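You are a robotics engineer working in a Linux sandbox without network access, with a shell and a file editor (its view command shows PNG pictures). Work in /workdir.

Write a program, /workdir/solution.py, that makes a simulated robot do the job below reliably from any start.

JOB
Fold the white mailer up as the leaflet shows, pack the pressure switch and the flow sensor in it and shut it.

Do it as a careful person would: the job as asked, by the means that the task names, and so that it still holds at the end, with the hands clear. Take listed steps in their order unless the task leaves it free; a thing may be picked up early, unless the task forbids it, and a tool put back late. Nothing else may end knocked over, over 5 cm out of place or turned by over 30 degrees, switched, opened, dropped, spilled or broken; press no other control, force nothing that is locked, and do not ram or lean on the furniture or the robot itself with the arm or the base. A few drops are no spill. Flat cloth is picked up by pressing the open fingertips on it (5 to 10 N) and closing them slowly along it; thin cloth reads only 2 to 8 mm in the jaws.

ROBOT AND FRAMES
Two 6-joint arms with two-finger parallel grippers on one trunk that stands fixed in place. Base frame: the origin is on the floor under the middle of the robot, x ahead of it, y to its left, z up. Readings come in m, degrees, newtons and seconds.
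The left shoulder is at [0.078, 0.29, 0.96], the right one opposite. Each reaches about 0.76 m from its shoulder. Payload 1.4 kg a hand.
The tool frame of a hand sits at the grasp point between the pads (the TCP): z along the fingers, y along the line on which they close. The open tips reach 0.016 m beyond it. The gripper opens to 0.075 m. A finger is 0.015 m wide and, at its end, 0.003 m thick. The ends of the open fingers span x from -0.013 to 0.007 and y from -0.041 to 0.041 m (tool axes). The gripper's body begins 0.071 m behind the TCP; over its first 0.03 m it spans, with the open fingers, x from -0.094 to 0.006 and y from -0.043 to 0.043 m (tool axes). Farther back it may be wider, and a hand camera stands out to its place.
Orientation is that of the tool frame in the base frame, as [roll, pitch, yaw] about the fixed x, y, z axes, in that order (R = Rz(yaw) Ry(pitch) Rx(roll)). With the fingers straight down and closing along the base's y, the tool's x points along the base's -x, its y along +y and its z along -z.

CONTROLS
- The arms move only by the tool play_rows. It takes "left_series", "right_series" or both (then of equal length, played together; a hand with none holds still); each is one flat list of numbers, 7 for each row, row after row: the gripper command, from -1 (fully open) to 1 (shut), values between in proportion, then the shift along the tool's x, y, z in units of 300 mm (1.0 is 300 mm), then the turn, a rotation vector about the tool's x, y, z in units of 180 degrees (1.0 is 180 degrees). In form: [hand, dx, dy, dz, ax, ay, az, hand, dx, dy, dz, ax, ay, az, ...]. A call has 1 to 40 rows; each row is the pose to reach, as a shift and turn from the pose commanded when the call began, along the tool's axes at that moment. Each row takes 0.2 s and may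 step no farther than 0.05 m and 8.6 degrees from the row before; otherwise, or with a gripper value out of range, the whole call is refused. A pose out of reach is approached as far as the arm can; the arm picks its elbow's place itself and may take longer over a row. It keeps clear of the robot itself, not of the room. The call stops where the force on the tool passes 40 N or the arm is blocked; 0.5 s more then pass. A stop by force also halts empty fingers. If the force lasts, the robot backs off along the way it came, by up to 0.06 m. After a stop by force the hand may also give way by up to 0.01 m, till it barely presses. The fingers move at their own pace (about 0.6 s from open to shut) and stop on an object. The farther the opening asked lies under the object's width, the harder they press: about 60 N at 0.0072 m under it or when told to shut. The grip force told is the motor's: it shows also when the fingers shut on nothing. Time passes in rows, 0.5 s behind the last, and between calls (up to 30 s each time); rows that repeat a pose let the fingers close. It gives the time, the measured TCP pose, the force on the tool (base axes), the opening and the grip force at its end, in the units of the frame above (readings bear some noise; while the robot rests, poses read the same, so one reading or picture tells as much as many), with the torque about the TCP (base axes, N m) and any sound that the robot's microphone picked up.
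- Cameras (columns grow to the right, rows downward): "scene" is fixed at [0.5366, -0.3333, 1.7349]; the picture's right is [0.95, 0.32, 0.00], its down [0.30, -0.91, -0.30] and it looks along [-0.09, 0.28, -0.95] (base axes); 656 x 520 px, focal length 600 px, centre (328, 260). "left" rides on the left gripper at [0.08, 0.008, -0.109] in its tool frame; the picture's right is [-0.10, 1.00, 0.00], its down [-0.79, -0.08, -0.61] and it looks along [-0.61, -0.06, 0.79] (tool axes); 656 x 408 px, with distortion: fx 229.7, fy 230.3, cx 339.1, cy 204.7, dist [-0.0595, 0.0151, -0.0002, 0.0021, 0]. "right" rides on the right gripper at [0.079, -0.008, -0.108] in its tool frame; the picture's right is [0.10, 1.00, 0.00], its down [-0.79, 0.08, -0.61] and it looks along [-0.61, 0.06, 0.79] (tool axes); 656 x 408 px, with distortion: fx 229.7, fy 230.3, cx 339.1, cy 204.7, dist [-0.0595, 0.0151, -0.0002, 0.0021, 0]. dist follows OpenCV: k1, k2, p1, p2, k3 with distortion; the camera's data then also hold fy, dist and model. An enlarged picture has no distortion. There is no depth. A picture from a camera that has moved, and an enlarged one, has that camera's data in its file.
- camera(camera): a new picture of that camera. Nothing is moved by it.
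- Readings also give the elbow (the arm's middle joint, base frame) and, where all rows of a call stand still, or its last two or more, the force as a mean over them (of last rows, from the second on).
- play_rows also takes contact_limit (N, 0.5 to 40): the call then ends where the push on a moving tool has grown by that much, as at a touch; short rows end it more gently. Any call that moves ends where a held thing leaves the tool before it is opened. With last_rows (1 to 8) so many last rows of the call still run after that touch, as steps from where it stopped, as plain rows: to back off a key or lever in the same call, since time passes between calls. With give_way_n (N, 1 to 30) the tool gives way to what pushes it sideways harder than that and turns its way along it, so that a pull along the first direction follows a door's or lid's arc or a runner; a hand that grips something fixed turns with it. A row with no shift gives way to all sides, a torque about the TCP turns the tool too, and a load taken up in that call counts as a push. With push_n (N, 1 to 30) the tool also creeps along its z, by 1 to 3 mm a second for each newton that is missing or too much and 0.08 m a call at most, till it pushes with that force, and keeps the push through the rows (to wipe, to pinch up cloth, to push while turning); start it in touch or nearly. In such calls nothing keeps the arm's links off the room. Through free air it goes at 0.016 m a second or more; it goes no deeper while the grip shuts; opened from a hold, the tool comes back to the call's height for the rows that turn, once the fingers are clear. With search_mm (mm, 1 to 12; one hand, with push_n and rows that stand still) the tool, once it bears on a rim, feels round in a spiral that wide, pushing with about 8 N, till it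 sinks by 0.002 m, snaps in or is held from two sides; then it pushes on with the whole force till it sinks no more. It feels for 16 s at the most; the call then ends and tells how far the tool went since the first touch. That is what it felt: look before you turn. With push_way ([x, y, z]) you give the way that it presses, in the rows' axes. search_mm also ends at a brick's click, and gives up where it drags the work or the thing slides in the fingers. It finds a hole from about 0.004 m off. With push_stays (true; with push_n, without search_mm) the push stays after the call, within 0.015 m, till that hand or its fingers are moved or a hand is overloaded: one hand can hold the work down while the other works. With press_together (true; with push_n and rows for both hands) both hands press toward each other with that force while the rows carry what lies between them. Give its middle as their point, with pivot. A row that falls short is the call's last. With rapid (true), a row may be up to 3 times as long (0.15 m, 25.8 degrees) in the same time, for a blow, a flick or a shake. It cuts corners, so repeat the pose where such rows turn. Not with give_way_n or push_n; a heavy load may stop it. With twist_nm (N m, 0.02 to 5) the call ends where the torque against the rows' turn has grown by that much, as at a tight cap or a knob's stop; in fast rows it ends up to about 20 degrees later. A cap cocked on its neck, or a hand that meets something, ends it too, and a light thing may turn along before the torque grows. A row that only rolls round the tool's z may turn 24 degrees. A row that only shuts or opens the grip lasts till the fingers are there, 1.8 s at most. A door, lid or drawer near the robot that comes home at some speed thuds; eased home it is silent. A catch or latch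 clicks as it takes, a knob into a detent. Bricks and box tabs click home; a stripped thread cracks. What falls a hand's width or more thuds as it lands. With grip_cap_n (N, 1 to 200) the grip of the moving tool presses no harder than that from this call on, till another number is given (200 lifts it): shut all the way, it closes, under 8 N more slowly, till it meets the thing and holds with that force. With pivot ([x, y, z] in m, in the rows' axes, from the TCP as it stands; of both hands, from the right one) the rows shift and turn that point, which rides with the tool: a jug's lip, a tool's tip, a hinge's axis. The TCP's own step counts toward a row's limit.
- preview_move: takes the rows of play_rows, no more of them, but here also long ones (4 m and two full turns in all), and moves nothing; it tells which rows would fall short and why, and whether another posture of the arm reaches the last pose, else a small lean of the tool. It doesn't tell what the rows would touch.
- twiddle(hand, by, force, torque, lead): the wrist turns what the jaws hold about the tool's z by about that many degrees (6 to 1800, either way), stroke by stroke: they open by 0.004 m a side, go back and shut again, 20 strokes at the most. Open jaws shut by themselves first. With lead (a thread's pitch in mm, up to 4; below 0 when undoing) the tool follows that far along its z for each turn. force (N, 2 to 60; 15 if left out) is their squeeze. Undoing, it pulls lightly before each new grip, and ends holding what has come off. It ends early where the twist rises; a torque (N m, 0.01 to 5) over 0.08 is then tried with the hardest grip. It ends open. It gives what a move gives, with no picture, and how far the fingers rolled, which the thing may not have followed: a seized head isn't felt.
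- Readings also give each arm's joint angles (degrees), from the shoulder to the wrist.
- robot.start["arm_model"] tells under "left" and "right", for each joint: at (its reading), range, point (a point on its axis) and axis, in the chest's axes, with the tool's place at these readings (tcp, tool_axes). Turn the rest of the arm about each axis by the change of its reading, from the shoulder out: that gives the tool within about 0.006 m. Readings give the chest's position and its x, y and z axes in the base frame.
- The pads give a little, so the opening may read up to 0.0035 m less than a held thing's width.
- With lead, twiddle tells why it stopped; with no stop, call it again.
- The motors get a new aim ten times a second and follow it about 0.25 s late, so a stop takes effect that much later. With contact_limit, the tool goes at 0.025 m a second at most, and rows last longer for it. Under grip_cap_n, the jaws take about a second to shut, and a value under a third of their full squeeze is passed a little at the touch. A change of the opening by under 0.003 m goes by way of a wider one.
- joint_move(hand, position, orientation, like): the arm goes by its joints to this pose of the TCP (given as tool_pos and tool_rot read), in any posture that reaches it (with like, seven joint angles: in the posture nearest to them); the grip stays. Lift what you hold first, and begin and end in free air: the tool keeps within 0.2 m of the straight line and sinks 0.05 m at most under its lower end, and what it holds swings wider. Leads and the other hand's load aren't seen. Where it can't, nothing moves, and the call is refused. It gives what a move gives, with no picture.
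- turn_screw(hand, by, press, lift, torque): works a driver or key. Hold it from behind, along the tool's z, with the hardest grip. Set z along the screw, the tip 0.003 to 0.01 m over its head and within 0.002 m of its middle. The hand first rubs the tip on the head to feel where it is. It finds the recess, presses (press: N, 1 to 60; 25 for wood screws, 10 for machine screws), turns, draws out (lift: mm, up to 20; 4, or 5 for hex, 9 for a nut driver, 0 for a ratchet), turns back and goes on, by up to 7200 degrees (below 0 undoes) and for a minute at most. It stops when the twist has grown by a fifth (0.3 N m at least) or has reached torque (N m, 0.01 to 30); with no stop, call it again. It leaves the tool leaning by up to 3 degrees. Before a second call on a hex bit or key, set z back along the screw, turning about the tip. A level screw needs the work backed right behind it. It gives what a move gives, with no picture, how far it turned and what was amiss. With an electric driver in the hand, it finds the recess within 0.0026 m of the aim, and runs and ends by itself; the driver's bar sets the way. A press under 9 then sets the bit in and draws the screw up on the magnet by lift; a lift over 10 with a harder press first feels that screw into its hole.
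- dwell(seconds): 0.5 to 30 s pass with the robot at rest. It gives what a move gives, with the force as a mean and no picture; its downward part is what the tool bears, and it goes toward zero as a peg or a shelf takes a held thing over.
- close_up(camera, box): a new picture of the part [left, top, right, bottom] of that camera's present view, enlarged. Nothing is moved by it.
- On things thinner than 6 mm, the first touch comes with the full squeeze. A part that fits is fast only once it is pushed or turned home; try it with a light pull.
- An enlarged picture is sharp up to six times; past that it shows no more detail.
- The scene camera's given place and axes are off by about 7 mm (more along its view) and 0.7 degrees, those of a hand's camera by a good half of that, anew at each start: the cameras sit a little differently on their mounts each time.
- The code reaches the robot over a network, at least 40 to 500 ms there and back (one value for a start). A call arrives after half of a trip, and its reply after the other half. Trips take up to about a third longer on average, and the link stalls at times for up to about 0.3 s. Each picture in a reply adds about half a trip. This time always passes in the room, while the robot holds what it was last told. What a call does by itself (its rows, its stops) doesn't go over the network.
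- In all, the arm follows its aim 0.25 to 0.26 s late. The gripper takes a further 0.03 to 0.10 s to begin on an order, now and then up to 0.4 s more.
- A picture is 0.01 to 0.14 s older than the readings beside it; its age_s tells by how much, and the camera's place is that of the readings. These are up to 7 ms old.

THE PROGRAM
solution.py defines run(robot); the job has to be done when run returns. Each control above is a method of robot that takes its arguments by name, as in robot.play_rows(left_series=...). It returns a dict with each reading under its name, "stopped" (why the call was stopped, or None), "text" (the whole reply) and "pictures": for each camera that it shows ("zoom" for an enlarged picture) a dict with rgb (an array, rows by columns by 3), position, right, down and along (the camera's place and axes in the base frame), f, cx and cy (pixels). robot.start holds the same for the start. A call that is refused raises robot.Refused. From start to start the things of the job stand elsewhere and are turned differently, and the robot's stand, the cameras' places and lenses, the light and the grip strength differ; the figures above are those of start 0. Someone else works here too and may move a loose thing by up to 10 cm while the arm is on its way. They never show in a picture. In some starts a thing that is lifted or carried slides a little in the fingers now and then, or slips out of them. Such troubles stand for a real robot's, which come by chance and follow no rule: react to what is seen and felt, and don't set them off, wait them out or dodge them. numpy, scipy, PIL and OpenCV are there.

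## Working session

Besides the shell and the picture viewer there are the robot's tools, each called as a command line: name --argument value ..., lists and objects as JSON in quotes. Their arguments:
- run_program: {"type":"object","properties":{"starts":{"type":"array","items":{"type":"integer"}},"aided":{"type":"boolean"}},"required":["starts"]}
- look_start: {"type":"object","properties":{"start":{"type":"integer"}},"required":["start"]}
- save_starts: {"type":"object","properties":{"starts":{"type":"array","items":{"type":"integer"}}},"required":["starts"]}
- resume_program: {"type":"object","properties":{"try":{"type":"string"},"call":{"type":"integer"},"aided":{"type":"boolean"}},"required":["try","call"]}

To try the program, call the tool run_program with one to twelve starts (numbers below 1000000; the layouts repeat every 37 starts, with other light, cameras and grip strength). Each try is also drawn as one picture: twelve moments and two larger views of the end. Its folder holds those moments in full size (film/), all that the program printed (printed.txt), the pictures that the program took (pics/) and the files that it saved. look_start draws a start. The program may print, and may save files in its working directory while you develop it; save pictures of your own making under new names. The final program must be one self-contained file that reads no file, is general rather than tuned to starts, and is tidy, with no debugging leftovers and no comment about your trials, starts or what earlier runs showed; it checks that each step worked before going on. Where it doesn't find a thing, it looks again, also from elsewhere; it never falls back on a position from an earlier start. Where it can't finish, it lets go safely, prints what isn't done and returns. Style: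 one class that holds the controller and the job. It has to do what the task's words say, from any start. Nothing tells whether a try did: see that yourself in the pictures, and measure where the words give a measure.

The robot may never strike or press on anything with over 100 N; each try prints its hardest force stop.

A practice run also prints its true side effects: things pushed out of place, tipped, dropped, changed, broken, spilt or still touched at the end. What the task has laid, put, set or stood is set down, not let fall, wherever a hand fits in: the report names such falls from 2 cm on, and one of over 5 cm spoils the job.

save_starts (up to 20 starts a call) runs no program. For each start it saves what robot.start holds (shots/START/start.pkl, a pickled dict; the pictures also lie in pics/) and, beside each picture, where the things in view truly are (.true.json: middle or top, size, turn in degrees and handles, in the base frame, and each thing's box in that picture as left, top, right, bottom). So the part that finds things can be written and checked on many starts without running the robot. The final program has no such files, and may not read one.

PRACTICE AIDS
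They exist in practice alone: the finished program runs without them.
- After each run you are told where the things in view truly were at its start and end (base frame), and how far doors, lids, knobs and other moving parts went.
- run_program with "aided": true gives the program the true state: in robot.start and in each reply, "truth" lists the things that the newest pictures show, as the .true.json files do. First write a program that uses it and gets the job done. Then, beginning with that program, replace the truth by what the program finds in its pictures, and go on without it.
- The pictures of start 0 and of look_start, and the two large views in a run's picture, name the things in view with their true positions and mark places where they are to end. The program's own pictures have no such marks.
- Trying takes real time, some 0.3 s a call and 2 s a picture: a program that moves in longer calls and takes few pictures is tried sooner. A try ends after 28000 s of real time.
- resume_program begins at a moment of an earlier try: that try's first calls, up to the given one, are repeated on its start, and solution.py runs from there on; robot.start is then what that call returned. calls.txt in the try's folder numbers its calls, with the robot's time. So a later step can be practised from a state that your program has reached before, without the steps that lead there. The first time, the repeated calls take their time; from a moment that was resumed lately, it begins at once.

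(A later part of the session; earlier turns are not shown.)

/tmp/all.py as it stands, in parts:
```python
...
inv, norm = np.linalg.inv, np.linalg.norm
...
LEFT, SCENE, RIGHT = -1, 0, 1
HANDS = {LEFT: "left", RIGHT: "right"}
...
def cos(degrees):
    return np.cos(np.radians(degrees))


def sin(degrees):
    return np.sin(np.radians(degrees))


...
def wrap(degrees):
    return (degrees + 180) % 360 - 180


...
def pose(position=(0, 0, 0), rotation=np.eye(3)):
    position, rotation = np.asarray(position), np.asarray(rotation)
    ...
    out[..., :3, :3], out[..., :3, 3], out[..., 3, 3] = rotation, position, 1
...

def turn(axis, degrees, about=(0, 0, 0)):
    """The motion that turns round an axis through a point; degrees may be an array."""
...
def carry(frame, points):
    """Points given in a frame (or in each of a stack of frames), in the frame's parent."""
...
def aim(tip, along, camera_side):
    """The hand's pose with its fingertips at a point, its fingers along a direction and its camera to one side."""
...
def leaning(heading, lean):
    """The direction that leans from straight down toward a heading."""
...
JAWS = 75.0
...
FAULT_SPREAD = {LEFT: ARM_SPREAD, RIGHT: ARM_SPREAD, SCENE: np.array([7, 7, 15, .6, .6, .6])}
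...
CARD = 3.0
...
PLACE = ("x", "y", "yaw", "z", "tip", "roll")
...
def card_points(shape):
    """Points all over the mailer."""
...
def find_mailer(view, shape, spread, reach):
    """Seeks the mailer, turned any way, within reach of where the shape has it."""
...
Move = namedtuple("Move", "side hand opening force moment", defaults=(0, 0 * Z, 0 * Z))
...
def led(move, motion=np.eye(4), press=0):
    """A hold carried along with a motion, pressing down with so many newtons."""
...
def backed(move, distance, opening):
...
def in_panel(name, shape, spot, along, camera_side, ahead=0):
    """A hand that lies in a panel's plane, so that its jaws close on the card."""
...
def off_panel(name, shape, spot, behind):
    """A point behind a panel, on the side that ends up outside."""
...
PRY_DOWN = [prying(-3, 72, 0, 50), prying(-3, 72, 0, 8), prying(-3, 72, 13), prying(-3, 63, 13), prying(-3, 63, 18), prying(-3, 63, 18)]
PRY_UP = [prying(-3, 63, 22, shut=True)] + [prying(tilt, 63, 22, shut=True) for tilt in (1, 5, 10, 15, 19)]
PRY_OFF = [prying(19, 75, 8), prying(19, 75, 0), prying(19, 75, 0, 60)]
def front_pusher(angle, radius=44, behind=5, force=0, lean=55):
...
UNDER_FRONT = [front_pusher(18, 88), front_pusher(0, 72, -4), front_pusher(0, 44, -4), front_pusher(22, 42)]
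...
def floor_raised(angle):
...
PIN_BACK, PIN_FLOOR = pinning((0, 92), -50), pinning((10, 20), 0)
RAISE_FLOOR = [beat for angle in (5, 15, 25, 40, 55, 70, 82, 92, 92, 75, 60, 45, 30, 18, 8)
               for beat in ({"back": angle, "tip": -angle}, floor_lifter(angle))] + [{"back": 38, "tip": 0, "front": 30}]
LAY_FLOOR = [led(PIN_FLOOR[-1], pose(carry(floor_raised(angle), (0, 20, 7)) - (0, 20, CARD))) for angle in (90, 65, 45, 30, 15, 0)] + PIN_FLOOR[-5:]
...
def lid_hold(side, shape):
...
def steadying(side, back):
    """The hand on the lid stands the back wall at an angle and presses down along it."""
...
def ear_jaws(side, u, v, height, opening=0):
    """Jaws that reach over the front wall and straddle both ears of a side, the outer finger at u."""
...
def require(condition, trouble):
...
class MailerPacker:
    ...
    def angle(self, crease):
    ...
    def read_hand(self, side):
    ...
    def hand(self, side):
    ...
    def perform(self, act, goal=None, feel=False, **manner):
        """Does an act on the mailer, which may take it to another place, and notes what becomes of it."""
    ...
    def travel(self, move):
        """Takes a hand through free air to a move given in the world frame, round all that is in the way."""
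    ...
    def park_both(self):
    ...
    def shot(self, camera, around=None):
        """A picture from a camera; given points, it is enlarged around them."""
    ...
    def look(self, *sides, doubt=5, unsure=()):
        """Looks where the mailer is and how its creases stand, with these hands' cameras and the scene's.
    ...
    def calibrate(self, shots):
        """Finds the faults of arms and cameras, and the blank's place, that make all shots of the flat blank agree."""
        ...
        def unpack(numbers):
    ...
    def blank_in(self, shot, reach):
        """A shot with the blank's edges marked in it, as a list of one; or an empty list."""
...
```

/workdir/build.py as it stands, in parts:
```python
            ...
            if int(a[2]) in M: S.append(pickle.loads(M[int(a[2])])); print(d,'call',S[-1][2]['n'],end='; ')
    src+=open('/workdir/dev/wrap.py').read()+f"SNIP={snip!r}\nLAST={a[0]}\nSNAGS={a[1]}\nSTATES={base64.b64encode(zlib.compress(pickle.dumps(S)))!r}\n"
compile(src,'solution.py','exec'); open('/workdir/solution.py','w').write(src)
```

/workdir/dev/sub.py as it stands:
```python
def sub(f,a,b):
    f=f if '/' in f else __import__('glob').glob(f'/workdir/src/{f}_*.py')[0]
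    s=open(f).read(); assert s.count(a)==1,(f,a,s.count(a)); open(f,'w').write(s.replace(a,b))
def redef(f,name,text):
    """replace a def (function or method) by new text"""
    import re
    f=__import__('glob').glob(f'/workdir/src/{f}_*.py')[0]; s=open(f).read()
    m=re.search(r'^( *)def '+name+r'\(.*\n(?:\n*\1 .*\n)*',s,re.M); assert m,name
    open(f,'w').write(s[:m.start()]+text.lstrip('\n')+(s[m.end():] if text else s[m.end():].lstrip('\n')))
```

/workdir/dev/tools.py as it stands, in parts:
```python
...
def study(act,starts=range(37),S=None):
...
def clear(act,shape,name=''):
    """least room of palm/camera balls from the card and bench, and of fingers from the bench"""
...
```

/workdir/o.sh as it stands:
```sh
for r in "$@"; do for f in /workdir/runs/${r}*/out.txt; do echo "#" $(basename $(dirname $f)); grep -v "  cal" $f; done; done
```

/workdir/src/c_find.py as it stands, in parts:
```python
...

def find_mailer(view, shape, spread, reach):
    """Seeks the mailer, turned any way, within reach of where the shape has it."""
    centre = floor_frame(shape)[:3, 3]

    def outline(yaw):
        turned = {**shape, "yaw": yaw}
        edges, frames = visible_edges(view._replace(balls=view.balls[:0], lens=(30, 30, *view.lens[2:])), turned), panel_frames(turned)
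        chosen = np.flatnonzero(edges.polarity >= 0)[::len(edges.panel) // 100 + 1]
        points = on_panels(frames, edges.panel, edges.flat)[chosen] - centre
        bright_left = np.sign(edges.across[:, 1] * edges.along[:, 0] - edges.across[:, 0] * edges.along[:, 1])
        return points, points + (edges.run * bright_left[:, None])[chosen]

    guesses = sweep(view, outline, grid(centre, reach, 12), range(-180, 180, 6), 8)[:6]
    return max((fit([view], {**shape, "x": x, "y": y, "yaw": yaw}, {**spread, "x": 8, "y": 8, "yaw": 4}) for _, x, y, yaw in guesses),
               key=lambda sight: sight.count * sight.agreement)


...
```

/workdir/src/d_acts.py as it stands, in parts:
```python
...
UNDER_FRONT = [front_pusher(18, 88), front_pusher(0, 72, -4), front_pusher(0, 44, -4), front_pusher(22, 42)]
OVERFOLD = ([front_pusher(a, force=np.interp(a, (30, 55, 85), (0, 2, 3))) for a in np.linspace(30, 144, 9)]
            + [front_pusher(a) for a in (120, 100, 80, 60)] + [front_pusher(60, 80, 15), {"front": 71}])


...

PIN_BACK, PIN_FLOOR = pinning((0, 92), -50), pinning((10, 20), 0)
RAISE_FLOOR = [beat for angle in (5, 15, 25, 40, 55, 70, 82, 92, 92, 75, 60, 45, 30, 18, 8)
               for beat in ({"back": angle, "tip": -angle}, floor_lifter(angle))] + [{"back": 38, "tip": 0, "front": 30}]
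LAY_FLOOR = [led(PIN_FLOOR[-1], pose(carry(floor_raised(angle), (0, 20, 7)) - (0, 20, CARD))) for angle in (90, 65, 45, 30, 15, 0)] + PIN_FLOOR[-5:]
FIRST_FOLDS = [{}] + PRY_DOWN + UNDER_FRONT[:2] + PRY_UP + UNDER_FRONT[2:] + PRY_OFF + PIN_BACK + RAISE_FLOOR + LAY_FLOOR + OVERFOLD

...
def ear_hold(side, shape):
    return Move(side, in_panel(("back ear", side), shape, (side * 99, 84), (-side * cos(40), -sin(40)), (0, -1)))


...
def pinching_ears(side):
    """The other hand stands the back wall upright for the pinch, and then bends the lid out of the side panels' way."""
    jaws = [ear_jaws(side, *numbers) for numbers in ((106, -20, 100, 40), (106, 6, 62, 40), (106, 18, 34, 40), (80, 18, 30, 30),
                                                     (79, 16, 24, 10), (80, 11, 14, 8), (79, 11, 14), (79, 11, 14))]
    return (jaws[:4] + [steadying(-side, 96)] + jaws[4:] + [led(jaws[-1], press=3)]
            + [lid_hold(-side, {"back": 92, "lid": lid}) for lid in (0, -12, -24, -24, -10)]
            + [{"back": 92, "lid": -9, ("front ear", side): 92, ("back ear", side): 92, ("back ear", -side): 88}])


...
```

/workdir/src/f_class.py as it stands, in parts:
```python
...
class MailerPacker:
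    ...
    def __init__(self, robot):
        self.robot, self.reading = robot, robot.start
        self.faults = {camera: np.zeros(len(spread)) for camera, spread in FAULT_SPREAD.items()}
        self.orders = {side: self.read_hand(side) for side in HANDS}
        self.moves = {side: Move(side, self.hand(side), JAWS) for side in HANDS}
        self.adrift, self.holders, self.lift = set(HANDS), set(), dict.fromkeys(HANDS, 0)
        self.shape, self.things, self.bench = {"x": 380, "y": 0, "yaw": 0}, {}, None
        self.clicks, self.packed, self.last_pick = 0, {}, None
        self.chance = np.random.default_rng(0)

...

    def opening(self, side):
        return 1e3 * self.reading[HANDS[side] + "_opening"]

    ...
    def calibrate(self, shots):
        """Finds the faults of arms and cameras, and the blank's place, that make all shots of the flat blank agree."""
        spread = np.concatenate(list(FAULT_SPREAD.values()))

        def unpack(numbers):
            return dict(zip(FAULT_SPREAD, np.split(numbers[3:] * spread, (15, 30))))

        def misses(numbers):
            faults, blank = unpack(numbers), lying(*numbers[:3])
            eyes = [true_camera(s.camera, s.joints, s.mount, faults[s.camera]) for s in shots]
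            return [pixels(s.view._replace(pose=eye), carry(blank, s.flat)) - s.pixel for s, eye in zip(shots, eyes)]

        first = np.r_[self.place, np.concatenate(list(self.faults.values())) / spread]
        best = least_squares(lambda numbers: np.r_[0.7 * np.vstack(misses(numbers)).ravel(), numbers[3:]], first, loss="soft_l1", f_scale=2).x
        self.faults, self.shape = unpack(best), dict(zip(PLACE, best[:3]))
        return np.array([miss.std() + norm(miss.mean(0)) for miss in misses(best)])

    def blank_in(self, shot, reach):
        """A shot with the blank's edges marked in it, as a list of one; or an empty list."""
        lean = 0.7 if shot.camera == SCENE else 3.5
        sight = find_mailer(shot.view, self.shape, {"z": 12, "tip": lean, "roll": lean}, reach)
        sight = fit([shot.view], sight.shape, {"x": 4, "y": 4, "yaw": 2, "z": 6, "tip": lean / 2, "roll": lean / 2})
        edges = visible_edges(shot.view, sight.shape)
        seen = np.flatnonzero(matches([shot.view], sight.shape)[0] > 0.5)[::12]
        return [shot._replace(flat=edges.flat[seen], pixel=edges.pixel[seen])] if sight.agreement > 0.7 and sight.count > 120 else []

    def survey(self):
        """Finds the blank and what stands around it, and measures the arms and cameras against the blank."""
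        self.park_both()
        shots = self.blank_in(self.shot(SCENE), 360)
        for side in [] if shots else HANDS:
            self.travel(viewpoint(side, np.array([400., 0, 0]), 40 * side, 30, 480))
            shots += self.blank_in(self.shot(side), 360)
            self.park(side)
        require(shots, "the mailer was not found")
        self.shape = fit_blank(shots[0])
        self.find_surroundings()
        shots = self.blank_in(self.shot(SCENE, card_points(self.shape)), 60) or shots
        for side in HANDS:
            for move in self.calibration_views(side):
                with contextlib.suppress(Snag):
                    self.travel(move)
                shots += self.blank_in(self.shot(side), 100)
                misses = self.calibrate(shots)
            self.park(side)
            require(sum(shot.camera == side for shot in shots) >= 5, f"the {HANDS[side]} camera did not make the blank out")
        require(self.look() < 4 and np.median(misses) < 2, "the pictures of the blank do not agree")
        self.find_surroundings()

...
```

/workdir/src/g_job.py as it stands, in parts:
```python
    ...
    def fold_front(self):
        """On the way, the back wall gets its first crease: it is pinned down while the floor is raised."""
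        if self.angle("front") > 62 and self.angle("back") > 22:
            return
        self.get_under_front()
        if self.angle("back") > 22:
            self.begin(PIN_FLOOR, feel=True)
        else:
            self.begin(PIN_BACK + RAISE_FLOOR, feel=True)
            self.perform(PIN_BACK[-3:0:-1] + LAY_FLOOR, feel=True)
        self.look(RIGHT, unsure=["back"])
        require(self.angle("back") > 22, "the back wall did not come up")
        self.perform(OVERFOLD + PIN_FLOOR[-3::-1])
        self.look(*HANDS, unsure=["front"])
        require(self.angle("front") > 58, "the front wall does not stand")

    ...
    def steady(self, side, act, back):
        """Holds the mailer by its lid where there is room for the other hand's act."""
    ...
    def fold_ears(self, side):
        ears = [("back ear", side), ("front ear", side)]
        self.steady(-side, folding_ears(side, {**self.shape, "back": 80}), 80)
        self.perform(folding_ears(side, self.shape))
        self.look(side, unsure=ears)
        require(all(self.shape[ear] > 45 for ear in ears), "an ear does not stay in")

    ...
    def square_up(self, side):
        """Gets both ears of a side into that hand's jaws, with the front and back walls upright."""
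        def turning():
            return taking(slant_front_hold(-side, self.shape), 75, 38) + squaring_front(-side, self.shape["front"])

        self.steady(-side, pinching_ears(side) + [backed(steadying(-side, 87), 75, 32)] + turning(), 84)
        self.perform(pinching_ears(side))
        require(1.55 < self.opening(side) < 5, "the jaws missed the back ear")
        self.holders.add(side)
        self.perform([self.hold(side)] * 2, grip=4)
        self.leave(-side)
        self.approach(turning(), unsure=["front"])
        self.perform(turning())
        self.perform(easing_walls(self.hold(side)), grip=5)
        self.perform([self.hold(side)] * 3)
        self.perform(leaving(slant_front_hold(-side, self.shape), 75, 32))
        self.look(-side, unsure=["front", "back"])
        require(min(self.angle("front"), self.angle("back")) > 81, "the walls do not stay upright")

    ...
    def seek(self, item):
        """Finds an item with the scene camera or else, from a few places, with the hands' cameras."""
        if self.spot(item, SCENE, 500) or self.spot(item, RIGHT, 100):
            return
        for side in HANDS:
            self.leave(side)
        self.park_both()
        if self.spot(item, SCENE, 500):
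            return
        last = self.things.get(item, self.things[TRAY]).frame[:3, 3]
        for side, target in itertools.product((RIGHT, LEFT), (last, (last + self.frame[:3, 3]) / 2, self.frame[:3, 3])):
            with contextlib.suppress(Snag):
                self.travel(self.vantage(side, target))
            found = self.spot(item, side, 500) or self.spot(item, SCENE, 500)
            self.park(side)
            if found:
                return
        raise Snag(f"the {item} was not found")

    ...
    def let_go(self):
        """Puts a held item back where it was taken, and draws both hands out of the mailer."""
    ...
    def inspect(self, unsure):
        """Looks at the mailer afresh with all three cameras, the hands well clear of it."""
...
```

```bash
cd /workdir && cat dev/wrap.py && cat dev/tools.py | head -80; grep "  cal" runs/107_start9/out.txt | tail -4 | cut -c1-300
```

```text
# ---- development wrapper
import pickle,base64,zlib,sys,time,traceback
def run(robot):
    out=open('out.txt','w'); say=lambda *a:print(*a,file=out,flush=True)
    TRUE={'front':'front wall','back':'back wall','lid':'lid','tuck':'tuck flap'}
    for s,n in HANDS.items(): TRUE.update({('front ear',s):n+' front ear',('back ear',s):n+' back ear',('outer',s):n+' outer wall',('top',s):n+' wall top',('inner',s):n+' inner wall',('wing',s):n+' lid wing'})
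    short=lambda k:k if isinstance(k,str) else {'front ear':'fe','back ear':'be','outer':'out','inner':'in'}.get(k[0],k[0])+'LR'[k[1]>0]
    D=dict(n=0,ang={},said={},W=None,box=None,items={}); marks={}; looks=[]; states=pickle.loads(zlib.decompress(base64.b64decode(STATES)))
    class Spy:
        Refused=robot.Refused; start=robot.start
        def __getattr__(s,name):
            def call(**k):
                r=getattr(robot,name)(**k); D['n']+=1; th={t['name']:t for t in r.get('truth') or []}
                D['ang'].update({k:th['white mailer '+n]['now'] for k,n in TRUE.items() if 'white mailer '+n in th})
                if th: D['fresh']={k for k,n in TRUE.items() if 'white mailer '+n in th}
                if 'white mailer' in th: D['box']=th['white mailer']
                D['items'].update({k:th[k] for k in ITEMS if k in th})
                for k in r:
                    if ('reach' in k and 'every' not in k) or 'heard' in k or (k=='stopped' and r[k]): say('   !',D['n'],k[:12],str(r[k])[:60])
                return r
            return call
    p=MailerPacker(Spy()); first=0
    if states:
        key=lambda r:np.r_[r['left_tool_pos'],r['right_tool_pos'],r['time_s']/100]
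        first,st,D,scene=min(states,key=lambda s:norm(key(s[1]['reading'])-key(robot.start))); st.pop('reading')
        p.__dict__.update(st); p.moves={k:Move(*v) for k,v in p.moves.items()}; p.things={k:Block(*v) for k,v in p.things.items()}
        Spy.start={'pictures':{'scene':dict(scene,rgb=np.zeros((520,656,3),'u1'))}}
    def truebox():
        m=D['box']
        if m is None: return None
        B=lying(m['centre'][0]*1e3,m['centre'][1]*1e3,m['yaw'])
        if D['W'] is None: D['W']=p.frame@inv(B)
        return D['W']@B
    def status(sides=()):
        t=''; B=truebox(); f=sys._getframe(2)
        while f.f_code.co_name in('perform','begin','look','travel','park','<listcomp>','w'): f=f.f_back
        for s in sides:
            e=carry(inv(p.frame),p.hand(s)[:3,3]); c=carry(inv(p.frame),p.moves[s].hand[:3,3]); t+=' %s(%.0f %.0f %.0f)%+.0f%+.0f%+.0f o%.1f F%.0f'%('LR'[s>0],*c,*(e-c),p.opening(s),norm(p.reading[HANDS[s]+'_ft_force']))+(' ^%.1f'%p.lift[s])*bool(p.lift[s])
        if B is not None:
            E=inv(p.frame)@B; k=(round(E[0,3]),round(E[1,3]),round(yaw_of(E)),round(D['box']['tilt']))
            if k!=D.get('k'): t+=' box%s'%(k,)
            D['k']=k
        for k,v in D['ang'].items():
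            if abs(v-D['said'].get(k,0))>=2: t+=f' {short(k)}={v:.0f}'; D['said'][k]=v
        t+=''.join(f' {k}?' for k in ('front','back') if k not in D.get('fresh',[k]))
        return f"{D['n']} {f.f_code.co_name}:"+t
    def spy(name,after):
        real=getattr(p,name)
        def w(*a,**k):
            r=real(*a,**k); after(r,*a,**k); mark(None); return r
        setattr(p,name,w)
    spy('perform',lambda r,act,*a,**k:say(status(sorted({m.side for b in act if not isinstance(b,(dict,float)) for m in moves_of(b)}))))
    spy('station',lambda r,*a,**k:say('   station %.0f,%.0f,%.0f %.1f from %.0f,%.0f,%.0f'%(*r[0],r[1],*p.place)))
    spy('calibrate',lambda r,shots:len(r)%4==1 and say('   cal',r.round(1),*[p.faults[s][[3,4,5,14]].round(1) for s in HANDS]))
    real=p.make_out; realfit=fit; last={}
    def spyfit(*a):
        last['s']=realfit(*a); last['n']=last.get('n',0)+1; return last['s']
    globals()['fit']=spyfit
    def w(views,doubt,unsure):
        L=dict(n=D['n'],views=[(cv2.imencode('.png',v.rgb)[1],)+tuple(v)[2:] for v in views],before=dict(p.shape),doubt=doubt,unsure=unsure); looks.append(L); last['n']=0
        try: return real(views,doubt,unsure)
        finally:
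            B=truebox(); L['after']=dict(p.shape)
            if B is not None: L['true']=dict(D['ang'],x=B[0,3],y=B[1,3],yaw=yaw_of(B))
            t=status()
            if 'slide' not in t or last['n']>2: say(t,'LOOK %.2f/%.0f%s'%(last['s'].agreement,last['s'].count,'*'*(last['n']>2)),*[f"{short(k)}~{p.shape.get(k,0):.0f}"+(f"({D['ang'][k]:.0f})" if k in D.get('fresh',()) else '') for k in NAMES if k[0] not in('top','inner') and not ('ear' in k[0] and p.shape.get(('inner',k[1]),0)>70) and abs(p.shape.get(k,0)-D['ang'].get(k,L['before'].get(k,0)))>3.5])
    spy('look',lambda *a,**k:0)
    p.make_out=w; p.say=say; p.D=D
    steps=p.steps()
    def mark(i):
        st={k:v for k,v in p.__dict__.items() if not callable(v) and k not in('robot','D')}
        st.update(reading={k:v for k,v in p.reading.items() if k not in('pictures','truth')},moves={k:tuple(v) for k,v in p.moves.items()},things={k:tuple(v) for k,v in p.things.items()})
        b=pickle.dumps((i or 0,st,D,{k:v for k,v in Spy.start['pictures']['scene'].items() if k!='rgb'}))
        if i is None: marks[f"c{D['n']}"]=b
        else: marks.setdefault(i,b)
    snags=[]
    def wrapped(i,words,step,c):
        def w():
            mark(i); say(f"== {i} {words} t={p.reading['time_s']:.0f} cpu={time.process_time():.0f}")
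            try: step()
            except Snag as e:
                say(status(HANDS),'SNAG',str(e)[:70],[f.name for f in traceback.extract_tb(e.__traceback__) if f.name not in('w','require')]); snags.append(e)
                if len(snags)>SNAGS: raise SystemExit
                raise
            mark(i+1)
        return words,w,c
    p.steps=lambda:[wrapped(i,*s) for i,s in enumerate(steps)][first:LAST+1]
    try: exec(SNIP,{**globals(),'p':p,'say':say}) if SNIP else p.do_job()
    except Snag as e: say(status(HANDS),'SNAG',e)
    except SystemExit: pass
    except Exception: say(traceback.format_exc()[-500:])
    finally: say(f"== end t={p.reading['time_s']:.0f} cpu={time.process_time():.0f}"); pickle.dump(marks,open('marks.pkl','wb')); pickle.dump(looks,open('looks.pkl','wb'))
import glob,json,pickle,sys,time,os
os.environ["OMP_NUM_THREADS"]=os.environ["OPENBLAS_NUM_THREADS"]="1"
open('/tmp/all.py','w').write(''.join(open(f).read() for f in sorted(glob.glob('/workdir/src/*.py')))); exec(compile(open('/tmp/all.py').read(),'/tmp/all.py','exec'))
np.set_printoptions(precision=1,suppress=True,linewidth=220)
sys.path.insert(0,'/workdir')
from mont import mont
TRUE={'front':'front wall','back':'back wall','lid':'lid','tuck':'tuck flap'}
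for _s,_n in HANDS.items(): TRUE.update({('front ear',_s):_n+' front ear',('back ear',_s):_n+' back ear',('outer',_s):_n+' outer wall',('top',_s):_n+' wall top',('inner',_s):_n+' inner wall',('wing',_s):_n+' lid wing'})
def short(k): return k if isinstance(k,str) else {'front ear':'fe','back ear':'be','outer':'out','inner':'in'}.get(k[0],k[0])+'LR'[k[1]>0]
def fmt(d,p=0): return ' '.join(f'{short(k)}={v:.{p}f}' for k,v in d.items())
def load(f):
    p=json.load(open(f[:-3]+'json')); p['rgb']=cv2.imread(f)[:,:,::-1].copy(); return p
def read_pose(r,s): return pose(1e3*np.array(r[HANDS[s]+'_tool_pos'])-BENCH*Z,Rotation.from_euler('xyz',r[HANDS[s]+'_tool_rot'],degrees=True).as_matrix())@pose(TIP*Z)
def arm_balls(r,faults):
    return np.vstack([np.c_[hull(s,solve(s,true_hand(s,solve(s,read_pose(r,s)),faults[s])),r[HANDS[s]+'_opening']*1e3),BALL_RADII] for s in HANDS])
def draw(view,shape,k=1,balls=False):
    im=cv2.resize(view.rgb[:,:,::-1],None,fx=k,fy=k); e=visible_edges(view,shape); m=matches([view],shape)[0]
    for p,a in zip(e.pixel,m): cv2.circle(im,tuple((((p+.5)*k-.5)*16).astype(int)),16,(0,255,0) if a>.4 else (0,0,255),-1,16,4)
    if balls:
        for b in view.balls:
            d=b[:3]-view.pose[:3,3]; A=aim(b[:3],d,np.array([.3,.5,.7])); t=np.arange(0,360,20); P=pixels(view,carry(A,np.c_[cos(t),sin(t),0*t]*b[3]))
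            if P.min()>-5e3: cv2.polylines(im,[(P*k).astype('i4')],True,(255,200,0),1)
    return im
def world(s):
    """a packer with the true layout of start s"""
    L=pickle.load(open('/workdir/v/layouts.pkl','rb'))[s]; F,T,cam=pickle.load(open(f'/workdir/v/leaf{s}.pkl','rb'))
    if s==22: F=lying(500,380,-47)
    if s==17: T=lying(500,-70,-50)
    p=MailerPacker.__new__(MailerPacker); p.faults={k:np.zeros(15) for k in HANDS}; p.L=L
    p.things={'leaflet':Block(F@turn(X,60)@pose((0,151,-100)),(420,302,100),0),TRAY:Block(T@pose(-3*Z),(190,125,14),0)}
    for k in(SWITCH,SENSOR):
        if k.split()[1] in L: p.things[k]=Block(pose(4*Z)@lying(*L[k.split()[1]]),BLOCKS[k],0)
    p.shape=dict(zip(PLACE,L['mailer']))
    p.bench=ConvexHull(np.vstack([card_points(p.shape),carry(F,SHEET_CORNERS),carry(T,CORNERS*BLOCKS[TRAY])])[:,:2]).equations
    return p
def study(act,starts=range(37),S=None):
    S=STATIONS if S is None else S; o=[]
    for s in starts:
        G,m,c=world(s).leeway(act,S); o.append(f'{s}:{m.max():.1f}/{(m>1).sum()}@'+','.join(f'{v:.0f}' for v in G[c.argmin()]))
    print('  '.join(o),flush=True)
def why(p,act,place,lim=1.5):
    F=lying(*place); A={}; W={}
    def rec(k,v,i):
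        if v<W.get(k,(lim,))[0]: W[k]=(round(float(v),1),i)
    sh={}
    for i,b in enumerate(act):
        if isinstance(b,float): F=lying(*(p.place+b*(place-p.place))); continue
        if isinstance(b,dict): sh.update(b); rec('card',p.mailer_room(F[None],sh)[0]/12,i); continue
        for m in moves_of(b):
            q=true_joints(m.side,F@m.hand,p.faults[m.side]); n='LR'[m.side>0]
            for j,v in enumerate(joint_room(q)): rec(f'{n}j{j+1}'+'-+'[int(q[j]>JOINT_RANGE[j].mean())],v/6,i)
            A[m.side]=hull(m.side,solve(m.side,F@m.hand),m.opening)
            for k,B in dict(p.things,trunk=TRUNK).items(): rec(n+k,((block_room(B,A[m.side])-BALL_RADII).min()-4)/10,i)
            rec(n+'table',(A[m.side][FINGERS:,2]-BALL_RADII[FINGERS:]).min()/5,i)
        if len(A)==2: rec('arms',(arms_room(A[-1],A[1])-4)/10,i)
    rec('bench',(p.bench_room(carry(F,PANELS["floor"].outline)).min()+25)/12,0)
    print(place,W)
def clear(act,shape,name=''):
    """least room of palm/camera balls from the card and bench, and of fingers from the bench"""
    shape=dict(shape); o=[]
    for i,b in enumerate(act):
        if isinstance(b,dict): shape.update(b)
        elif not isinstance(b,float):
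            T=cKDTree(card_points(shape))
            for m in moves_of(b):
                B=carry(m.hand,PALM_BALLS[:,:3]); d=T.query(B)[0]-PALM_BALLS[:,3]-1.5; f=FINGER_BALLS[:,:3]+m.opening/2*Y; f=carry(m.hand,np.vstack([f[1:],f[1:]*(1,-1,1)]))
                o.append((d.min(),(B[:,2]-PALM_BALLS[:,3]).min(),(f[:,2]-np.tile(FINGER_BALLS[1:,3],2)).min(),i))
    o=np.array(o); print(name,*[f'{n} {o[:,k].min():.0f}@{o[o[:,k].argmin(),3]:.0f}' for k,n in enumerate(('card','bench','fingers'))])
def state(run,key):
    st=pickle.loads(pickle.load(open(glob.glob(f'/workdir/runs/{run}*/marks.pkl')[0],'rb'))[key])[1]
    p=MailerPacker.__new__(MailerPacker); p.__dict__.update(st); p.moves={k:Move(*v) for k,v in p.moves.items()}; p.things={k:Block(*v) for k,v in p.things.items()}; return p
   cal [0.2 0.4 0.3 0.8 0.9] [0.6 0.6 0.9 1. ] [ 0.  0.  0. -0.]
   cal [0.2 1.1 0.4 0.8 1.2 0.5 0.9 0.5 1. ] [0.3 0.6 1.1 2.1] [ 0. -0.  0.  0.]
   cal [0.2 1.1 0.5 0.7 1.3 0.5 0.9 0.5 1.  0.2 0.4 0.8 0.5] [0.3 0.6 1.  2.1] [-1.9  1.2 -1.6  2.1]
   cal [0.2 1.1 0.4 0.8 1.2 0.5 0.9 0.5 1.  1.2 0.4 1.2 0.6 0.3 0.4 0.6 0.6] [0.3 0.6 1.1 2.1] [-2.   1.1 -1.7  4.2]
```

```bash
cd /workdir && cp -r src /tmp/src_107 && python3 - <<'E'
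exec(open('dev/sub.py').read())
# (e)
sub('c','''def find_mailer(view, shape, spread, reach):
    """Seeks the mailer, turned any way, within reach of where the shape has it."""''','''def find_mailer(view, shape, spread, reach, swing=180):
    """Seeks the mailer within reach of where the shape has it, and turned by up to swing."""''')
sub('c','range(-180, 180, 6), 8)[:6]','shape["yaw"] + np.arange(-swing, swing, 6), 8)[:6]')
sub('f','''    def blank_in(self, shot, reach):''','''    def blank_in(self, shot, reach, swing=180):''')
sub('f','''"roll": lean}, reach)''','''"roll": lean}, reach, swing)''')
sub('f','''        """Finds the faults of arms and cameras, and the blank's place, that make all shots of the flat blank agree."""''',
'''        """Finds the faults of arms and cameras, and the blank's place, that make all shots of the flat blank agree; tells whether there are such."""''')
sub('f','''        self.faults, self.shape = unpack(best), dict(zip(PLACE, best[:3]))
        return np.array([miss.std() + norm(miss.mean(0)) for miss in misses(best)])
''','''        agree = np.abs(best[3:]).max() < 4.5 and all(np.median(norm(miss, axis=1)) < 3 for miss in misses(best))
        if agree:
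            self.faults, self.shape = unpack(best), dict(zip(PLACE, best[:3]))
        return agree
''')
sub('f','''        self.park_both()
        shots = self.blank_in(self.shot(SCENE), 360)''','''        self.forget_faults()
        self.park_both()
        shots = self.blank_in(self.shot(SCENE), 360)''')
sub('f','''card_points(self.shape)), 60) or shots''','''card_points(self.shape)), 60, 24) or shots''')
sub('f','''                with contextlib.suppress(Snag):
                    self.travel(move)
                shots += self.blank_in(self.shot(side), 100)
                misses = self.calibrate(shots)
''','''                with contextlib.suppress(Snag):
                    self.travel(move)
                    more = shots + self.blank_in(self.shot(side), 100, 24)
                    shots = more if self.calibrate(more) else shots
''')
sub('f','''require(self.look() < 4 and np.median(misses) < 2, ''','''require(self.look() < 4, ''')
sub('f','''        self.faults = {camera: np.zeros(len(spread)) for camera, spread in FAULT_SPREAD.items()}
        self.orders = {side: self.read_hand(side) for side in HANDS}
        self.moves = {side: Move(side, self.hand(side), JAWS) for side in HANDS}
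''','''        self.orders = {side: self.read_hand(side) for side in HANDS}
        self.faults, self.moves = {}, {}
        self.forget_faults()
''')
sub('f','''    def opening(self, side):''','''    def forget_faults(self):
        self.faults = {camera: np.zeros(len(spread)) for camera, spread in FAULT_SPREAD.items()}
        self.moves = {side: Move(side, self.hand(side), self.opening(side)) for side in HANDS}

    def opening(self, side):''')
sub('/workdir/dev/wrap.py',"""len(r)%4==1 and say('   cal',r.round(1),*[""","""(len(shots)%8==1 or not r) and say('   cal' if r else '   REJECTED',len(shots),*[""")
# (a)
sub('d','''OVERFOLD = ([front_pusher(a, force=np.interp(a, (30, 55, 85), (0, 2, 3))) for a in np.linspace(30, 144, 9)]
            + [front_pusher(a) for a in (120, 100, 80, 60)] + [front_pusher(60, 80, 15), {"front": 71}])
''','')
redef('d','pinning','''
def pinning(spot, heading, press):
    """The left hand comes down and presses on the card."""
    def finger(height, press=0):
        return Move(LEFT, aim((*spot, CARD + 3) - height * leaning(heading, 22), leaning(heading, 30), -X), 0, -press * Z)

    return [finger(70), finger(25), finger(4), finger(0), finger(0, 3), finger(0, 12), finger(0, press), finger(0, press)]
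''')
sub('d','pinning((0, 92), -50), pinning((10, 20), 0)','pinning((0, 92), -50, 12), pinning((20, 20), 0, 20)')
sub('d','''pose(carry(floor_raised(angle), (0, 20, 7)) - (0, 20, CARD)))''','''pose(carry(floor_raised(angle), (0, 20, 7)) - (0, 20, CARD + 2)))''')
sub('d','''FIRST_FOLDS = [{}] + PRY_DOWN + UNDER_FRONT[:2] + PRY_UP + UNDER_FRONT[2:] + PRY_OFF + PIN_BACK + RAISE_FLOOR + LAY_FLOOR + OVERFOLD''',
'''RAISE_FRONT = [(pusher, PIN_FLOOR[-1]._replace(force=PIN_FLOOR[-1].force - pusher.force * Y)) for angle in np.linspace(30, 136, 8)
               for pusher in [front_pusher(angle, force=np.interp(angle, (30, 55, 85), (0, 2, 3)))]]
OVERFOLD = [front_pusher(angle, force=3) for angle in (144, 152, 160)]
OFF_FRONT = [(front_pusher(120), PIN_FLOOR[-1])] + [front_pusher(angle) for angle in (100, 80, 60)] + [front_pusher(60, 80, 15), {"front": 71}]
FIRST_FOLDS = ([{}] + PRY_DOWN + UNDER_FRONT[:2] + PRY_UP + UNDER_FRONT[2:] + PRY_OFF + PIN_BACK + RAISE_FLOOR + LAY_FLOOR
               + RAISE_FRONT + OVERFOLD[:2] + OFF_FRONT)''')
sub('g','''        self.perform(OVERFOLD + PIN_FLOOR[-3::-1])
''','''        self.perform(RAISE_FRONT)
        for move in OVERFOLD:
            if self.reading["right_ft_force"][2] < 10:
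                self.perform([move])
        self.perform(OFF_FRONT + PIN_FLOOR[-3::-1])
''')
# (b)
sub('d','''in_panel(("back ear", side), shape, (side * 99, 84)''','''in_panel(("back ear", side), {"back": max(shape["back"], 47)}, (side * 99, 84)''')
# (c, d)
redef('d','folding_ears','''
def folding_back_ear(side, shape):
    """A finger pushes a back ear far round."""
    def finger(angle, radius=None, behind=6, up=0):
        tip = off_panel(ear, {**shape, ear: angle}, (side * (80 + (radius or 27 + angle / 10)), 75.5), behind) + up * Z
        slant = turn(X, np.interp(angle, (0, 60), (24, 10))) @ turn(Z, -side * angle / 10)
        return Move(side, pose(tip) @ slant @ aim(0 * Z, leaning(90 + 90 * side, 48), side * X))

    ear = ("back ear", side)
    return ([finger(0, 75, 20, 30), finger(0, 65, 20), finger(0, 30, 20)] + [finger(a) for a in (0, 20, 40, 60, 80, 100, 120, 135, 150, 150)]
            + [finger(a, 40, 9) for a in (120, 90, 60)] + [{ear: 68}])


def folding_front_ear(side, shape):
    """A finger sweeps a front ear round, and the jaws press it flat on its wall, so that it springs back to a right angle."""
    def jaws(u, ahead, opening=0, height=24):
        return Move(side, in_panel("front", shape, (side * u, -51.5 - height), (-side * sin(46), cos(46)), (side, 0), ahead - opening / 2), opening)

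    sweep = [jaws(80 + 31 * cos(a) + 3 * sin(a), ahead, max(0, ahead + 13)) for a in range(0, 161, 20) for ahead in [31 * sin(a) - 5 * cos(a)]]
    return ([jaws(137, 40, 0, 36), jaws(146, -16, 0, 30), jaws(114, -13)] + sweep + [jaws(55, 7, 20)] + [jaws(56, 1.5)] * 3
            + sweep[:3:-1] + [jaws(115, 40, 50, 35), jaws(125, 20, 0, 75), {("front ear", side): 93}])


def folding_ears(side, shape):
    return folding_back_ear(side, shape) + folding_front_ear(side, shape)
''')
sub('d','''((106, -20, 100, 40), (106, 6, 62, 40), (106, 18, 34, 40), (80, 18, 30, 30),
                                                     (79, 16, 24, 10), (80, 11, 14, 8), (79, 11, 14), (79, 11, 14))]''',
'''((107, -20, 100, 50), (107, 6, 62, 50), (107, 18, 34, 50), (84, 18, 30, 32),
                                                     (82, 14, 20, 22), (80, 10, 13, 8), (79, 9, 13), (79, 9, 13))]''')
E
grep -n "OVERFOLD" src/* dev/*.py | cut -c1-120; python3 build.py 9 2 4 107_start9 107_start17
```

```text
src/d_acts.py:129:OVERFOLD = [front_pusher(angle, force=3) for angle in (144, 152, 160)]
src/d_acts.py:132:               + RAISE_FRONT + OVERFOLD[:2] + OFF_FRONT)
src/g_job.py:128:        for move in OVERFOLD:
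107_start9 call 189; 107_start17 call 302; 
```

```bash
cd /workdir && cat > /tmp/t.py <<'E'
exec(open('/workdir/dev/tools.py').read())
for fr in (58,70):
    sh={'front':fr,'back':80}
    clear(folding_ears(RIGHT,sh),sh,f'ears{fr}')
sh={'front':64,'back':80}
for s in HANDS:
    study([sh,steadying(-s,80)]+folding_ears(s,sh),(0,4,11,17,25,28,32,33))
E
python3 /tmp/t.py
```

```text
ears58 card 12@2 bench 24@19 fingers 17@27
ears70 card 12@2 bench 28@1 fingers 23@19
0:1.8/31@460,-32,-86  4:0.9/0@390,64,-98  11:2.0/27@380,-8,-106  17:1.5/5@320,-32,-114  25:2.4/16@370,-8,-106  28:2.8/80@360,-44,-110  32:1.5/10@380,4,-102  33:2.1/21@360,-32,-110
0:3.8/454@340,148,-66  4:2.0/153@320,304,-62  11:4.0/413@350,268,-62  17:2.2/111@330,292,-62  25:2.5/90@330,268,-62  28:3.8/340@340,268,-62  32:4.0/447@360,196,-78  33:4.0/306@340,220,-66
```

resume_program --try "107_start9" --call 189 --aided true

```text
start 9: the program ran to its end; ended at 623 s after 133 calls; force stops 0; side effects: mailer right side is still touched; mailer right inner is still touched; picture: runs/108_start9/film.png
truly, at the start (base frame, m): white mailer middle [0.337, 0.155, 0.741], turned -79.0 degrees; pressure switch middle [0.514, -0.062, 0.754], turned -113.0 degrees; white mailer inside top [0.341, 0.156, 0.743], turned -79.0 degrees; flow sensor middle [0.593, -0.104, 0.754], turned -123.0 degrees; white mailer back wall middle [0.415, 0.17, 0.741], turned to -0.0 degrees (shut 90.0, open 0.0); white mailer left outer wall middle [0.316, 0.265, 0.741], turned to -0.0 degrees (shut 90.0, open 0.0); white mailer left back ear middle [0.394, 0.27, 0.741], turned to 0.0 degrees (shut 90.0, open 0.0); white mailer front wall middle [0.259, 0.141, 0.741], turned to 0.0 degrees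 (shut 90.0, open 0.0); white mailer left wall top middle [0.31, 0.295, 0.741], turned to -0.0 degrees (shut 90.0, open 0.0); white mailer left front ear middle [0.241, 0.241, 0.741], turned to -0.0 degrees (shut 90.0, open 0.0); white mailer right outer wall middle [0.357, 0.046, 0.741], turned to -0.0 degrees (shut 90.0, open 0.0); white mailer right back ear middle [0.432, 0.069, 0.741], turned to 0.0 degrees (shut 90.0, open 0.0); white mailer lid middle [0.49, 0.185, 0.741], turned to -0.0 degrees (shut 90.0, open 0.0); white mailer left inner wall middle [0.305, 0.324, 0.741], turned to -0.0 degrees (shut 90.0, open 0.0); white mailer left lid wing middle [0.474, 0.275, 0.741], turned to 0.0 degrees (shut 90.0, open 0.0); white mailer right front ear middle [0.28, 0.04, 0.741], turned to -0.0 degrees (shut 90.0, open 0.0)
truly, at the end (base frame, m): white mailer middle [0.454, 0.179, 0.741], turned -89.0 degrees; pressure switch middle [0.514, -0.062, 0.754], turned -113.0 degrees; flow sensor middle [0.593, -0.104, 0.754], turned -123.0 degrees; white mailer right inner wall middle [0.455, 0.103, 0.771], turned to 98.0 degrees (shut 90.0, open 0.0); white mailer right outer wall middle [0.455, 0.096, 0.769], turned to 89.7 degrees (shut 90.0, open 0.0); white mailer right wall top middle [0.455, 0.099, 0.797], turned to 82.4 degrees (shut 90.0, open 0.0); white mailer right front ear middle [0.425, 0.099, 0.768], turned to 89.5 degrees (shut 90.0, open 0.0); white mailer right back ear middle [0.486, 0.1, 0.769], turned to 89.5 degrees (shut 90.0, open 0.0); white mailer left wall top middle [0.452, 0.26, 0.797], turned to 79.9 degrees (shut 90.0, open 0.0); white mailer left front ear middle [0.422, 0.259, 0.768], turned to 89.4 degrees (shut 90.0, open 0.0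); white mailer left inner wall middle [0.452, 0.256, 0.771], turned to 99.2 degrees (shut 90.0, open 0.0); white mailer left outer wall middle [0.452, 0.263, 0.769], turned to 89.5 degrees (shut 90.0, open 0.0); white mailer front wall middle [0.401, 0.178, 0.769], turned to 87.7 degrees (shut 90.0, open 0.0); white mailer left back ear middle [0.483, 0.26, 0.769], turned to 89.4 degrees (shut 90.0, open 0.0); white mailer left lid wing middle [0.515, 0.273, 0.846], turned to 0.4 degrees (shut 90.0, open 0.0); white mailer right lid wing middle [0.519, 0.089, 0.846], turned to -0.1 degrees (shut 90.0, open 0.0)
truly, parts that move: white mailer back wall turns from 90 (shut) to 0 (open) degrees: -0 at the start, -0.1 to 90.4 on the way, 86.1 at the end; white mailer left outer wall turns from 90 (shut) to 0 (open) degrees: -0 at the start, -0.1 to 90.3 on the way, 89.5 at the end; white mailer left back ear turns from 90 (shut) to 0 (open) degrees: 0 at the start, 0 to 90.7 on the way, 89.4 at the end; white mailer front wall turns from 90 (shut) to 0 (open) degrees: 0 at the start, 0 to 95.6 on the way, 87.7 at the end; white mailer left wall top turns from 90 (shut) to 0 (open) degrees: -0 at the start, -0 to 98.8 on the way, 79.9 at the end; white mailer left front ear turns from 90 (shut) to 0 (open) degrees: -0 at the start, -1.2 to 90.7 on the way, 89.4 at the end; white mailer right outer wall turns from 90 (shut) to 0 (open) degrees: -0 at the start, -0.1 to 90.1 on the way, 89.7 at the end; white mailer right back ear turns from 90 (shut) to 0 (open) degrees: 0 at the start, -1.3 to 89.6 on the way, 89.5 at the end
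Trying to roll and lock the right wall: the walls do not stay upright.
The mailer is folded, packed and shut.
```

```bash
cd /workdir; sh o.sh 108 | cut -c1-200
```

```text
# 108_start9
== 4 fold the right ears in t=311 cpu=1
192 approach: box(-2, 2, -1, 0) LOOK 0.92/679
193 take: L(-56 97 100)-1-1+1 o2.0 F3
   station 360,256,-62 2.3 from 557,141,-23
194 carry_for: L(-56 97 100)+1+0+1 o2.0 F3 box(1, 4, 0, 0)
195 steady: L(-56 70 108)-1-5-2 o2.0 F7 box(-3, -9, 0, 0) back=74 lid=4
198 approach: box(-2, 0, 0, 0) front? LOOK 0.87/601
200 fold_ears: R(125 -66 78)-0+1-1 o0.0 F2 box(-2, -1, 0, 0) front=63 feR=88 beR=73
202 fold_ears: box(-2, 0, 0, 0) LOOK 0.88/642
== 5 raise the right wall t=342 cpu=5
203 steady: L(-56 70 108)-1-0-2 o2.0 F10 box(-1, 1, 0, 0) back=78
206 approach: box(-1, -1, -1, 1) front? LOOK 0.89/675
208 crease_side: L(-56 68 108)-1-2-2 o2.0 F6 R(190 -3 100)+0-0-2 o0.0 F1 box(-3, -4, -1, 0) outR=45 topR=12 front?
210 crease_side: box(-3, -1, -1, 0) front? LOOK 0.87/731
== 6 fold the left ears in t=360 cpu=7
   station 330,172,-74 2.3 from 349,252,-61
212 carry_for: L(-56 71 108)-1-0+0 o2.0 F2 box(-5, 1, 0, 0) lid=2
215 approach: box(-2, 0, 0, 0) front? LOOK 0.86/773
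216 take: R(56 73 108)-0-1+2 o2.0 F4 front?
217 leave: L(-115 78 151)+1+0+2 o32.0 F2 front?
   station 400,28,-102 1.5 from 330,175,-74
219 carry_for: R(56 73 108)-2-3+2 o2.0 F3 box(-7, -10, 1, 1) back=75
220 steady: R(56 70 108)-1-3-1 o2.0 F9 box(-5, -10, 0, 1) lid=4
223 approach: box(-3, -1, -1, 1) front? LOOK 0.88/622 outR~48
225 fold_ears: L(-125 -68 77)-1+0-1 o0.0 F3 box(1, -5, -1, 0) back=72 lid=7 feL=88 beL=71 front?
227 fold_ears: box(-1, -1, 0, 0) front? LOOK 0.93/737
== 7 raise the left wall t=410 cpu=12
228 steady: R(56 70 108)+2+2-1 o2.0 F12 back=75 front?
231 approach: box(-2, -3, 0, 0) front? LOOK 0.92/658
233 crease_side: L(-190 -3 100)+0-0-1 o0.0 F2 R(56 69 108)+1-1-1 o2.0 F9 box(-2, -7, 0, 0) lid=4 beL=86 outL=46 topL=13 front?
235 crease_side: box(-1, -2, 0, 0) front? LOOK 0.93/667 beL~72
== 8 roll and lock the right wall t=428 cpu=13
   station 450,160,-98 1.3 from 384,33,-102
237 carry_for: R(57 73 108)+0-1+1 o2.0 F6 box(-1, -1, 0, 0) beL=72
238 steady: R(56 63 109)+1+1-1 o2.0 F11 box(-3, -1, 0, 0) back=79 outR=42
241 approach: box(0, 0, 0, 0) outL=40 front? LOOK 0.87/716
242 square_up: L(-79 9 13)-1+5+5 o2.0 F4 R(56 57 109)-0+4+3 o2.0 F5 box(-2, 3, 0, 0) back=89 lid=-6 beL=90 beR=84
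243 square_up: L(-79 9 13)-1+5+5 o2.7 F2
244 leave: R(117 63 152)-0+2-2 o32.0 F3
247 approach: box(0, -1, 0, 0) LOOK 0.88/830
248 square_up: R(42 -49 30)+2-1-0 o2.7 F12 box(-1, -1, 0, 0) front=93 feL=90
249 square_up: L(-78 6 17)-2+5+3 o2.7 F2 R(42 -52 30)+0-2-1 o2.7 F9 front=88 back=86 beR=81
250 square_up: L(-78 6 17)-2+5+3 o2.0 F1
251 square_up: R(77 -55 96)-1+1-2 o32.4 F4 box(0, 0, 1, 0) front=67 feL=88 outR=40
253 square_up: box(0, -1, 0, 0) LOOK 0.91/767 feL~91(88) beL~95(89)
253 do_job: L(-78 7 17)-1+5+4 o2.0 F0 R(75 -57 96)-1+1-2 o32.4 F4 SNAG the walls do not stay upright ['first_side', 'square_up']
264 inspect: box(0, -1, -1, 0) back=64 beL=72 beR=73 LOOK 0.90/1408
== 8 roll and lock the right wall t=487 cpu=21
267 approach: box(0, 1, -1, 0) LOOK 0.89/863
268 take: L(-45 -63 29)-1+0+1 o2.3 F3 box(0, 2, 0, 0)
   station 440,160,-106 3.0 from 450,163,-95
269 carry_for: L(-45 -63 29)-1+2+1 o2.3 F3 box(-2, 4, 1, 0) back=61
272 approach: box(-1, -1, 0, 0) LOOK 0.91/823
273 take: R(56 108 94)+1-1+1 o2.0 F3 box(0, -2, 0, 0)
274 leave: L(-44 -98 98)-0-0-1 o32.4 F2 box(-1, -1, 0, 0)
   station 420,88,-106 1.4 from 445,160,-106
276 carry_for: R(56 108 94)-0-3-1 o2.0 F4 box(-3, -11, 1, 3) back=59 lid=-1 front?
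277 steady: R(56 63 109)+2-6-3 o2.0 F8 box(1, -19, 0, 0) back=72 lid=10
280 approach: box(0, -1, 0, 0) front? LOOK 0.88/676
283 approach: box(-1, 0, 0, 0) LOOK 0.89/728
284 square_up: L(-79 9 13)-1+5+4 o2.0 F3 R(56 57 109)+0+4+1 o2.0 F4 box(-1, 3, 0, 0) back=90 lid=-7 feL=90 beL=90 beR=84
285 square_up: L(-79 9 13)-1+5+4 o2.7 F5
286 leave: R(117 63 152)-1+2-1 o32.0 F4
289 approach: box(0, -1, 0, 0) LOOK 0.87/836
290 square_up: R(42 -49 30)+3-0-1 o2.3 F13 box(-1, -1, 0, 0) front=93
291 square_up: L(-78 5 17)-2+4+3 o2.7 F2 R(42 -52 30)+2-1-1 o2.7 F10 front=88 back=87 beR=81
292 square_up: L(-78 5 17)-1+4+3 o2.0 F2
293 square_up: R(77 -55 96)-0+0-1 o32.4 F3
295 square_up: LOOK 0.88/761
   station 450,196,-98 1.8 from 405,94,-106
297 carry_for: L(-77 6 17)+1+3+3 o2.0 F5 box(5, 1, 2, 0) feL=87 beL=88
298 lock_side: L(-77 6 17)+0+1+2 o2.0 F9
301 approach: box(-1, -2, -1, 0) LOOK 0.90/756
302 lock_side: R(73 -3 29)-5+3+4 o30.0 F4 box(-7, 0, 1, 0) beR=89 outR=89 topR=98 inR=47 back?
303 lock_side: R(80 -3 33)+1-2-5 o8.6 F20 box(-5, -2, -1, 0) topR=70 inR=110 back?
   ! 304 heard click
304 lock_side: R(80 -3 33)+1-1-7 o9.4 F17 topR=83 inR=98 back?
305 lock_side: R(80 -3 33)-3+0-1 o9.4 F2
306 lock_side: R(80 -33 90)-1-1-3 o30.4 F7
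== 9 roll and lock the left wall t=580 cpu=37
   station 460,172,-86 3.4 from 453,190,-95
308 carry_for: L(-83 6 17)-1+4+3 o2.0 F1 box(-7, -4, -3, 0) feL=91 beL=90
311 approach: box(-1, -2, 0, 0) LOOK 0.84/525
312 take: R(80 0 32)+1-1+1 o8.6 F2
313 leave: L(-78 -43 75)+0+1+0 o32.0 F2 box(-2, -1, 0, 0) feL=88 beL=79 outL=32 back?
314 lock_side: R(80 -0 32)+1-1-2 o8.6 F7 back?
317 approach: box(0, -1, 0, 0) LOOK 0.88/617
318 lock_side: L(-73 -3 29)+2+1+3 o25.4 F2 box(1, -1, 0, 0) feL=90 beL=90 outL=90 topL=99 inL=52
319 lock_side: L(-80 -3 33)-0-5-3 o8.6 F20 box(0, -1, 0, 0) topL=72 inL=108 back?
   ! 320 heard click
320 lock_side: L(-80 -3 33)-0-4-4 o9.4 F16 topL=80 inL=100 back?
321 lock_side: L(-80 -3 33)-0+0+0 o9.4 F3 back?
322 lock_side: L(-80 -33 90)+1+1+1 o30.0 F3 back?
== end t=623 cpu=45
```

```bash
cd /workdir && python3 - <<'E'
exec(open('dev/sub.py').read())
redef('d','pinching_ears','''
def gathering_ears(side):
    """The outer finger sweeps the back ear in, and the other hand stands the back wall upright."""
    jaws = [ear_jaws(side, *numbers) for numbers in ((107, -20, 100, 50), (107, 6, 62, 50), (107, 18, 34, 50), (84, 18, 30, 32))]
    return jaws + [steadying(-side, 96), ear_jaws(side, 82, 14, 20, 22), ear_jaws(side, 81, 10, 13, 8), {"back": 92}]


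def pinching_ears(side, v=6):
    """The jaws shut on both ears, their tips at v; the other hand then bends the lid out of the side panels' way."""
    pinch = ear_jaws(side, 79, v, 13)
    return ([ear_jaws(side, 81, v, 13, 8), pinch, pinch, led(pinch, press=3)]
            + [lid_hold(-side, {"back": 92, "lid": lid}) for lid in (0, -12, -24, -24, -10)]
            + [{"back": 92, "lid": -9, ("front ear", side): 92, ("back ear", side): 92, ("back ear", -side): 88}])
''')
sub('g','''        self.steady(-side, pinching_ears(side) + [backed(steadying(-side, 87), 75, 32)] + turning(), 84)
        self.perform(pinching_ears(side))
''','''        self.steady(-side, gathering_ears(side) + pinching_ears(side) + [backed(steadying(-side, 87), 75, 32)] + turning(), 84)
        self.perform(gathering_ears(side))
        self.look(side)
        self.perform(pinching_ears(side, self.pinch_v)[:1])
        self.perform(pinching_ears(side, self.pinch_v)[1:3])
        self.perform(pinching_ears(side, self.pinch_v)[3:])
''')
E
cat > x.py <<'E'
for v in (6,3,0,-2):
    p.pinch_v=v; say('--- v',v)
    try: p.square_up(LEFT)
    except Snag as e: say('SNAG',e)
    p.let_go(); p.inspect(['front','back'])
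E
python3 build.py x.py 108_start9:235; grep -c . runs/108_start9/calls.txt; sed -n '44,47p' runs/108_start9/calls.txt | cut -c1-100
```

```text
322
44 80.0 s play_rows
45 80.1 s close_up
46 80.4 s camera
47 81.7 s close_up
```

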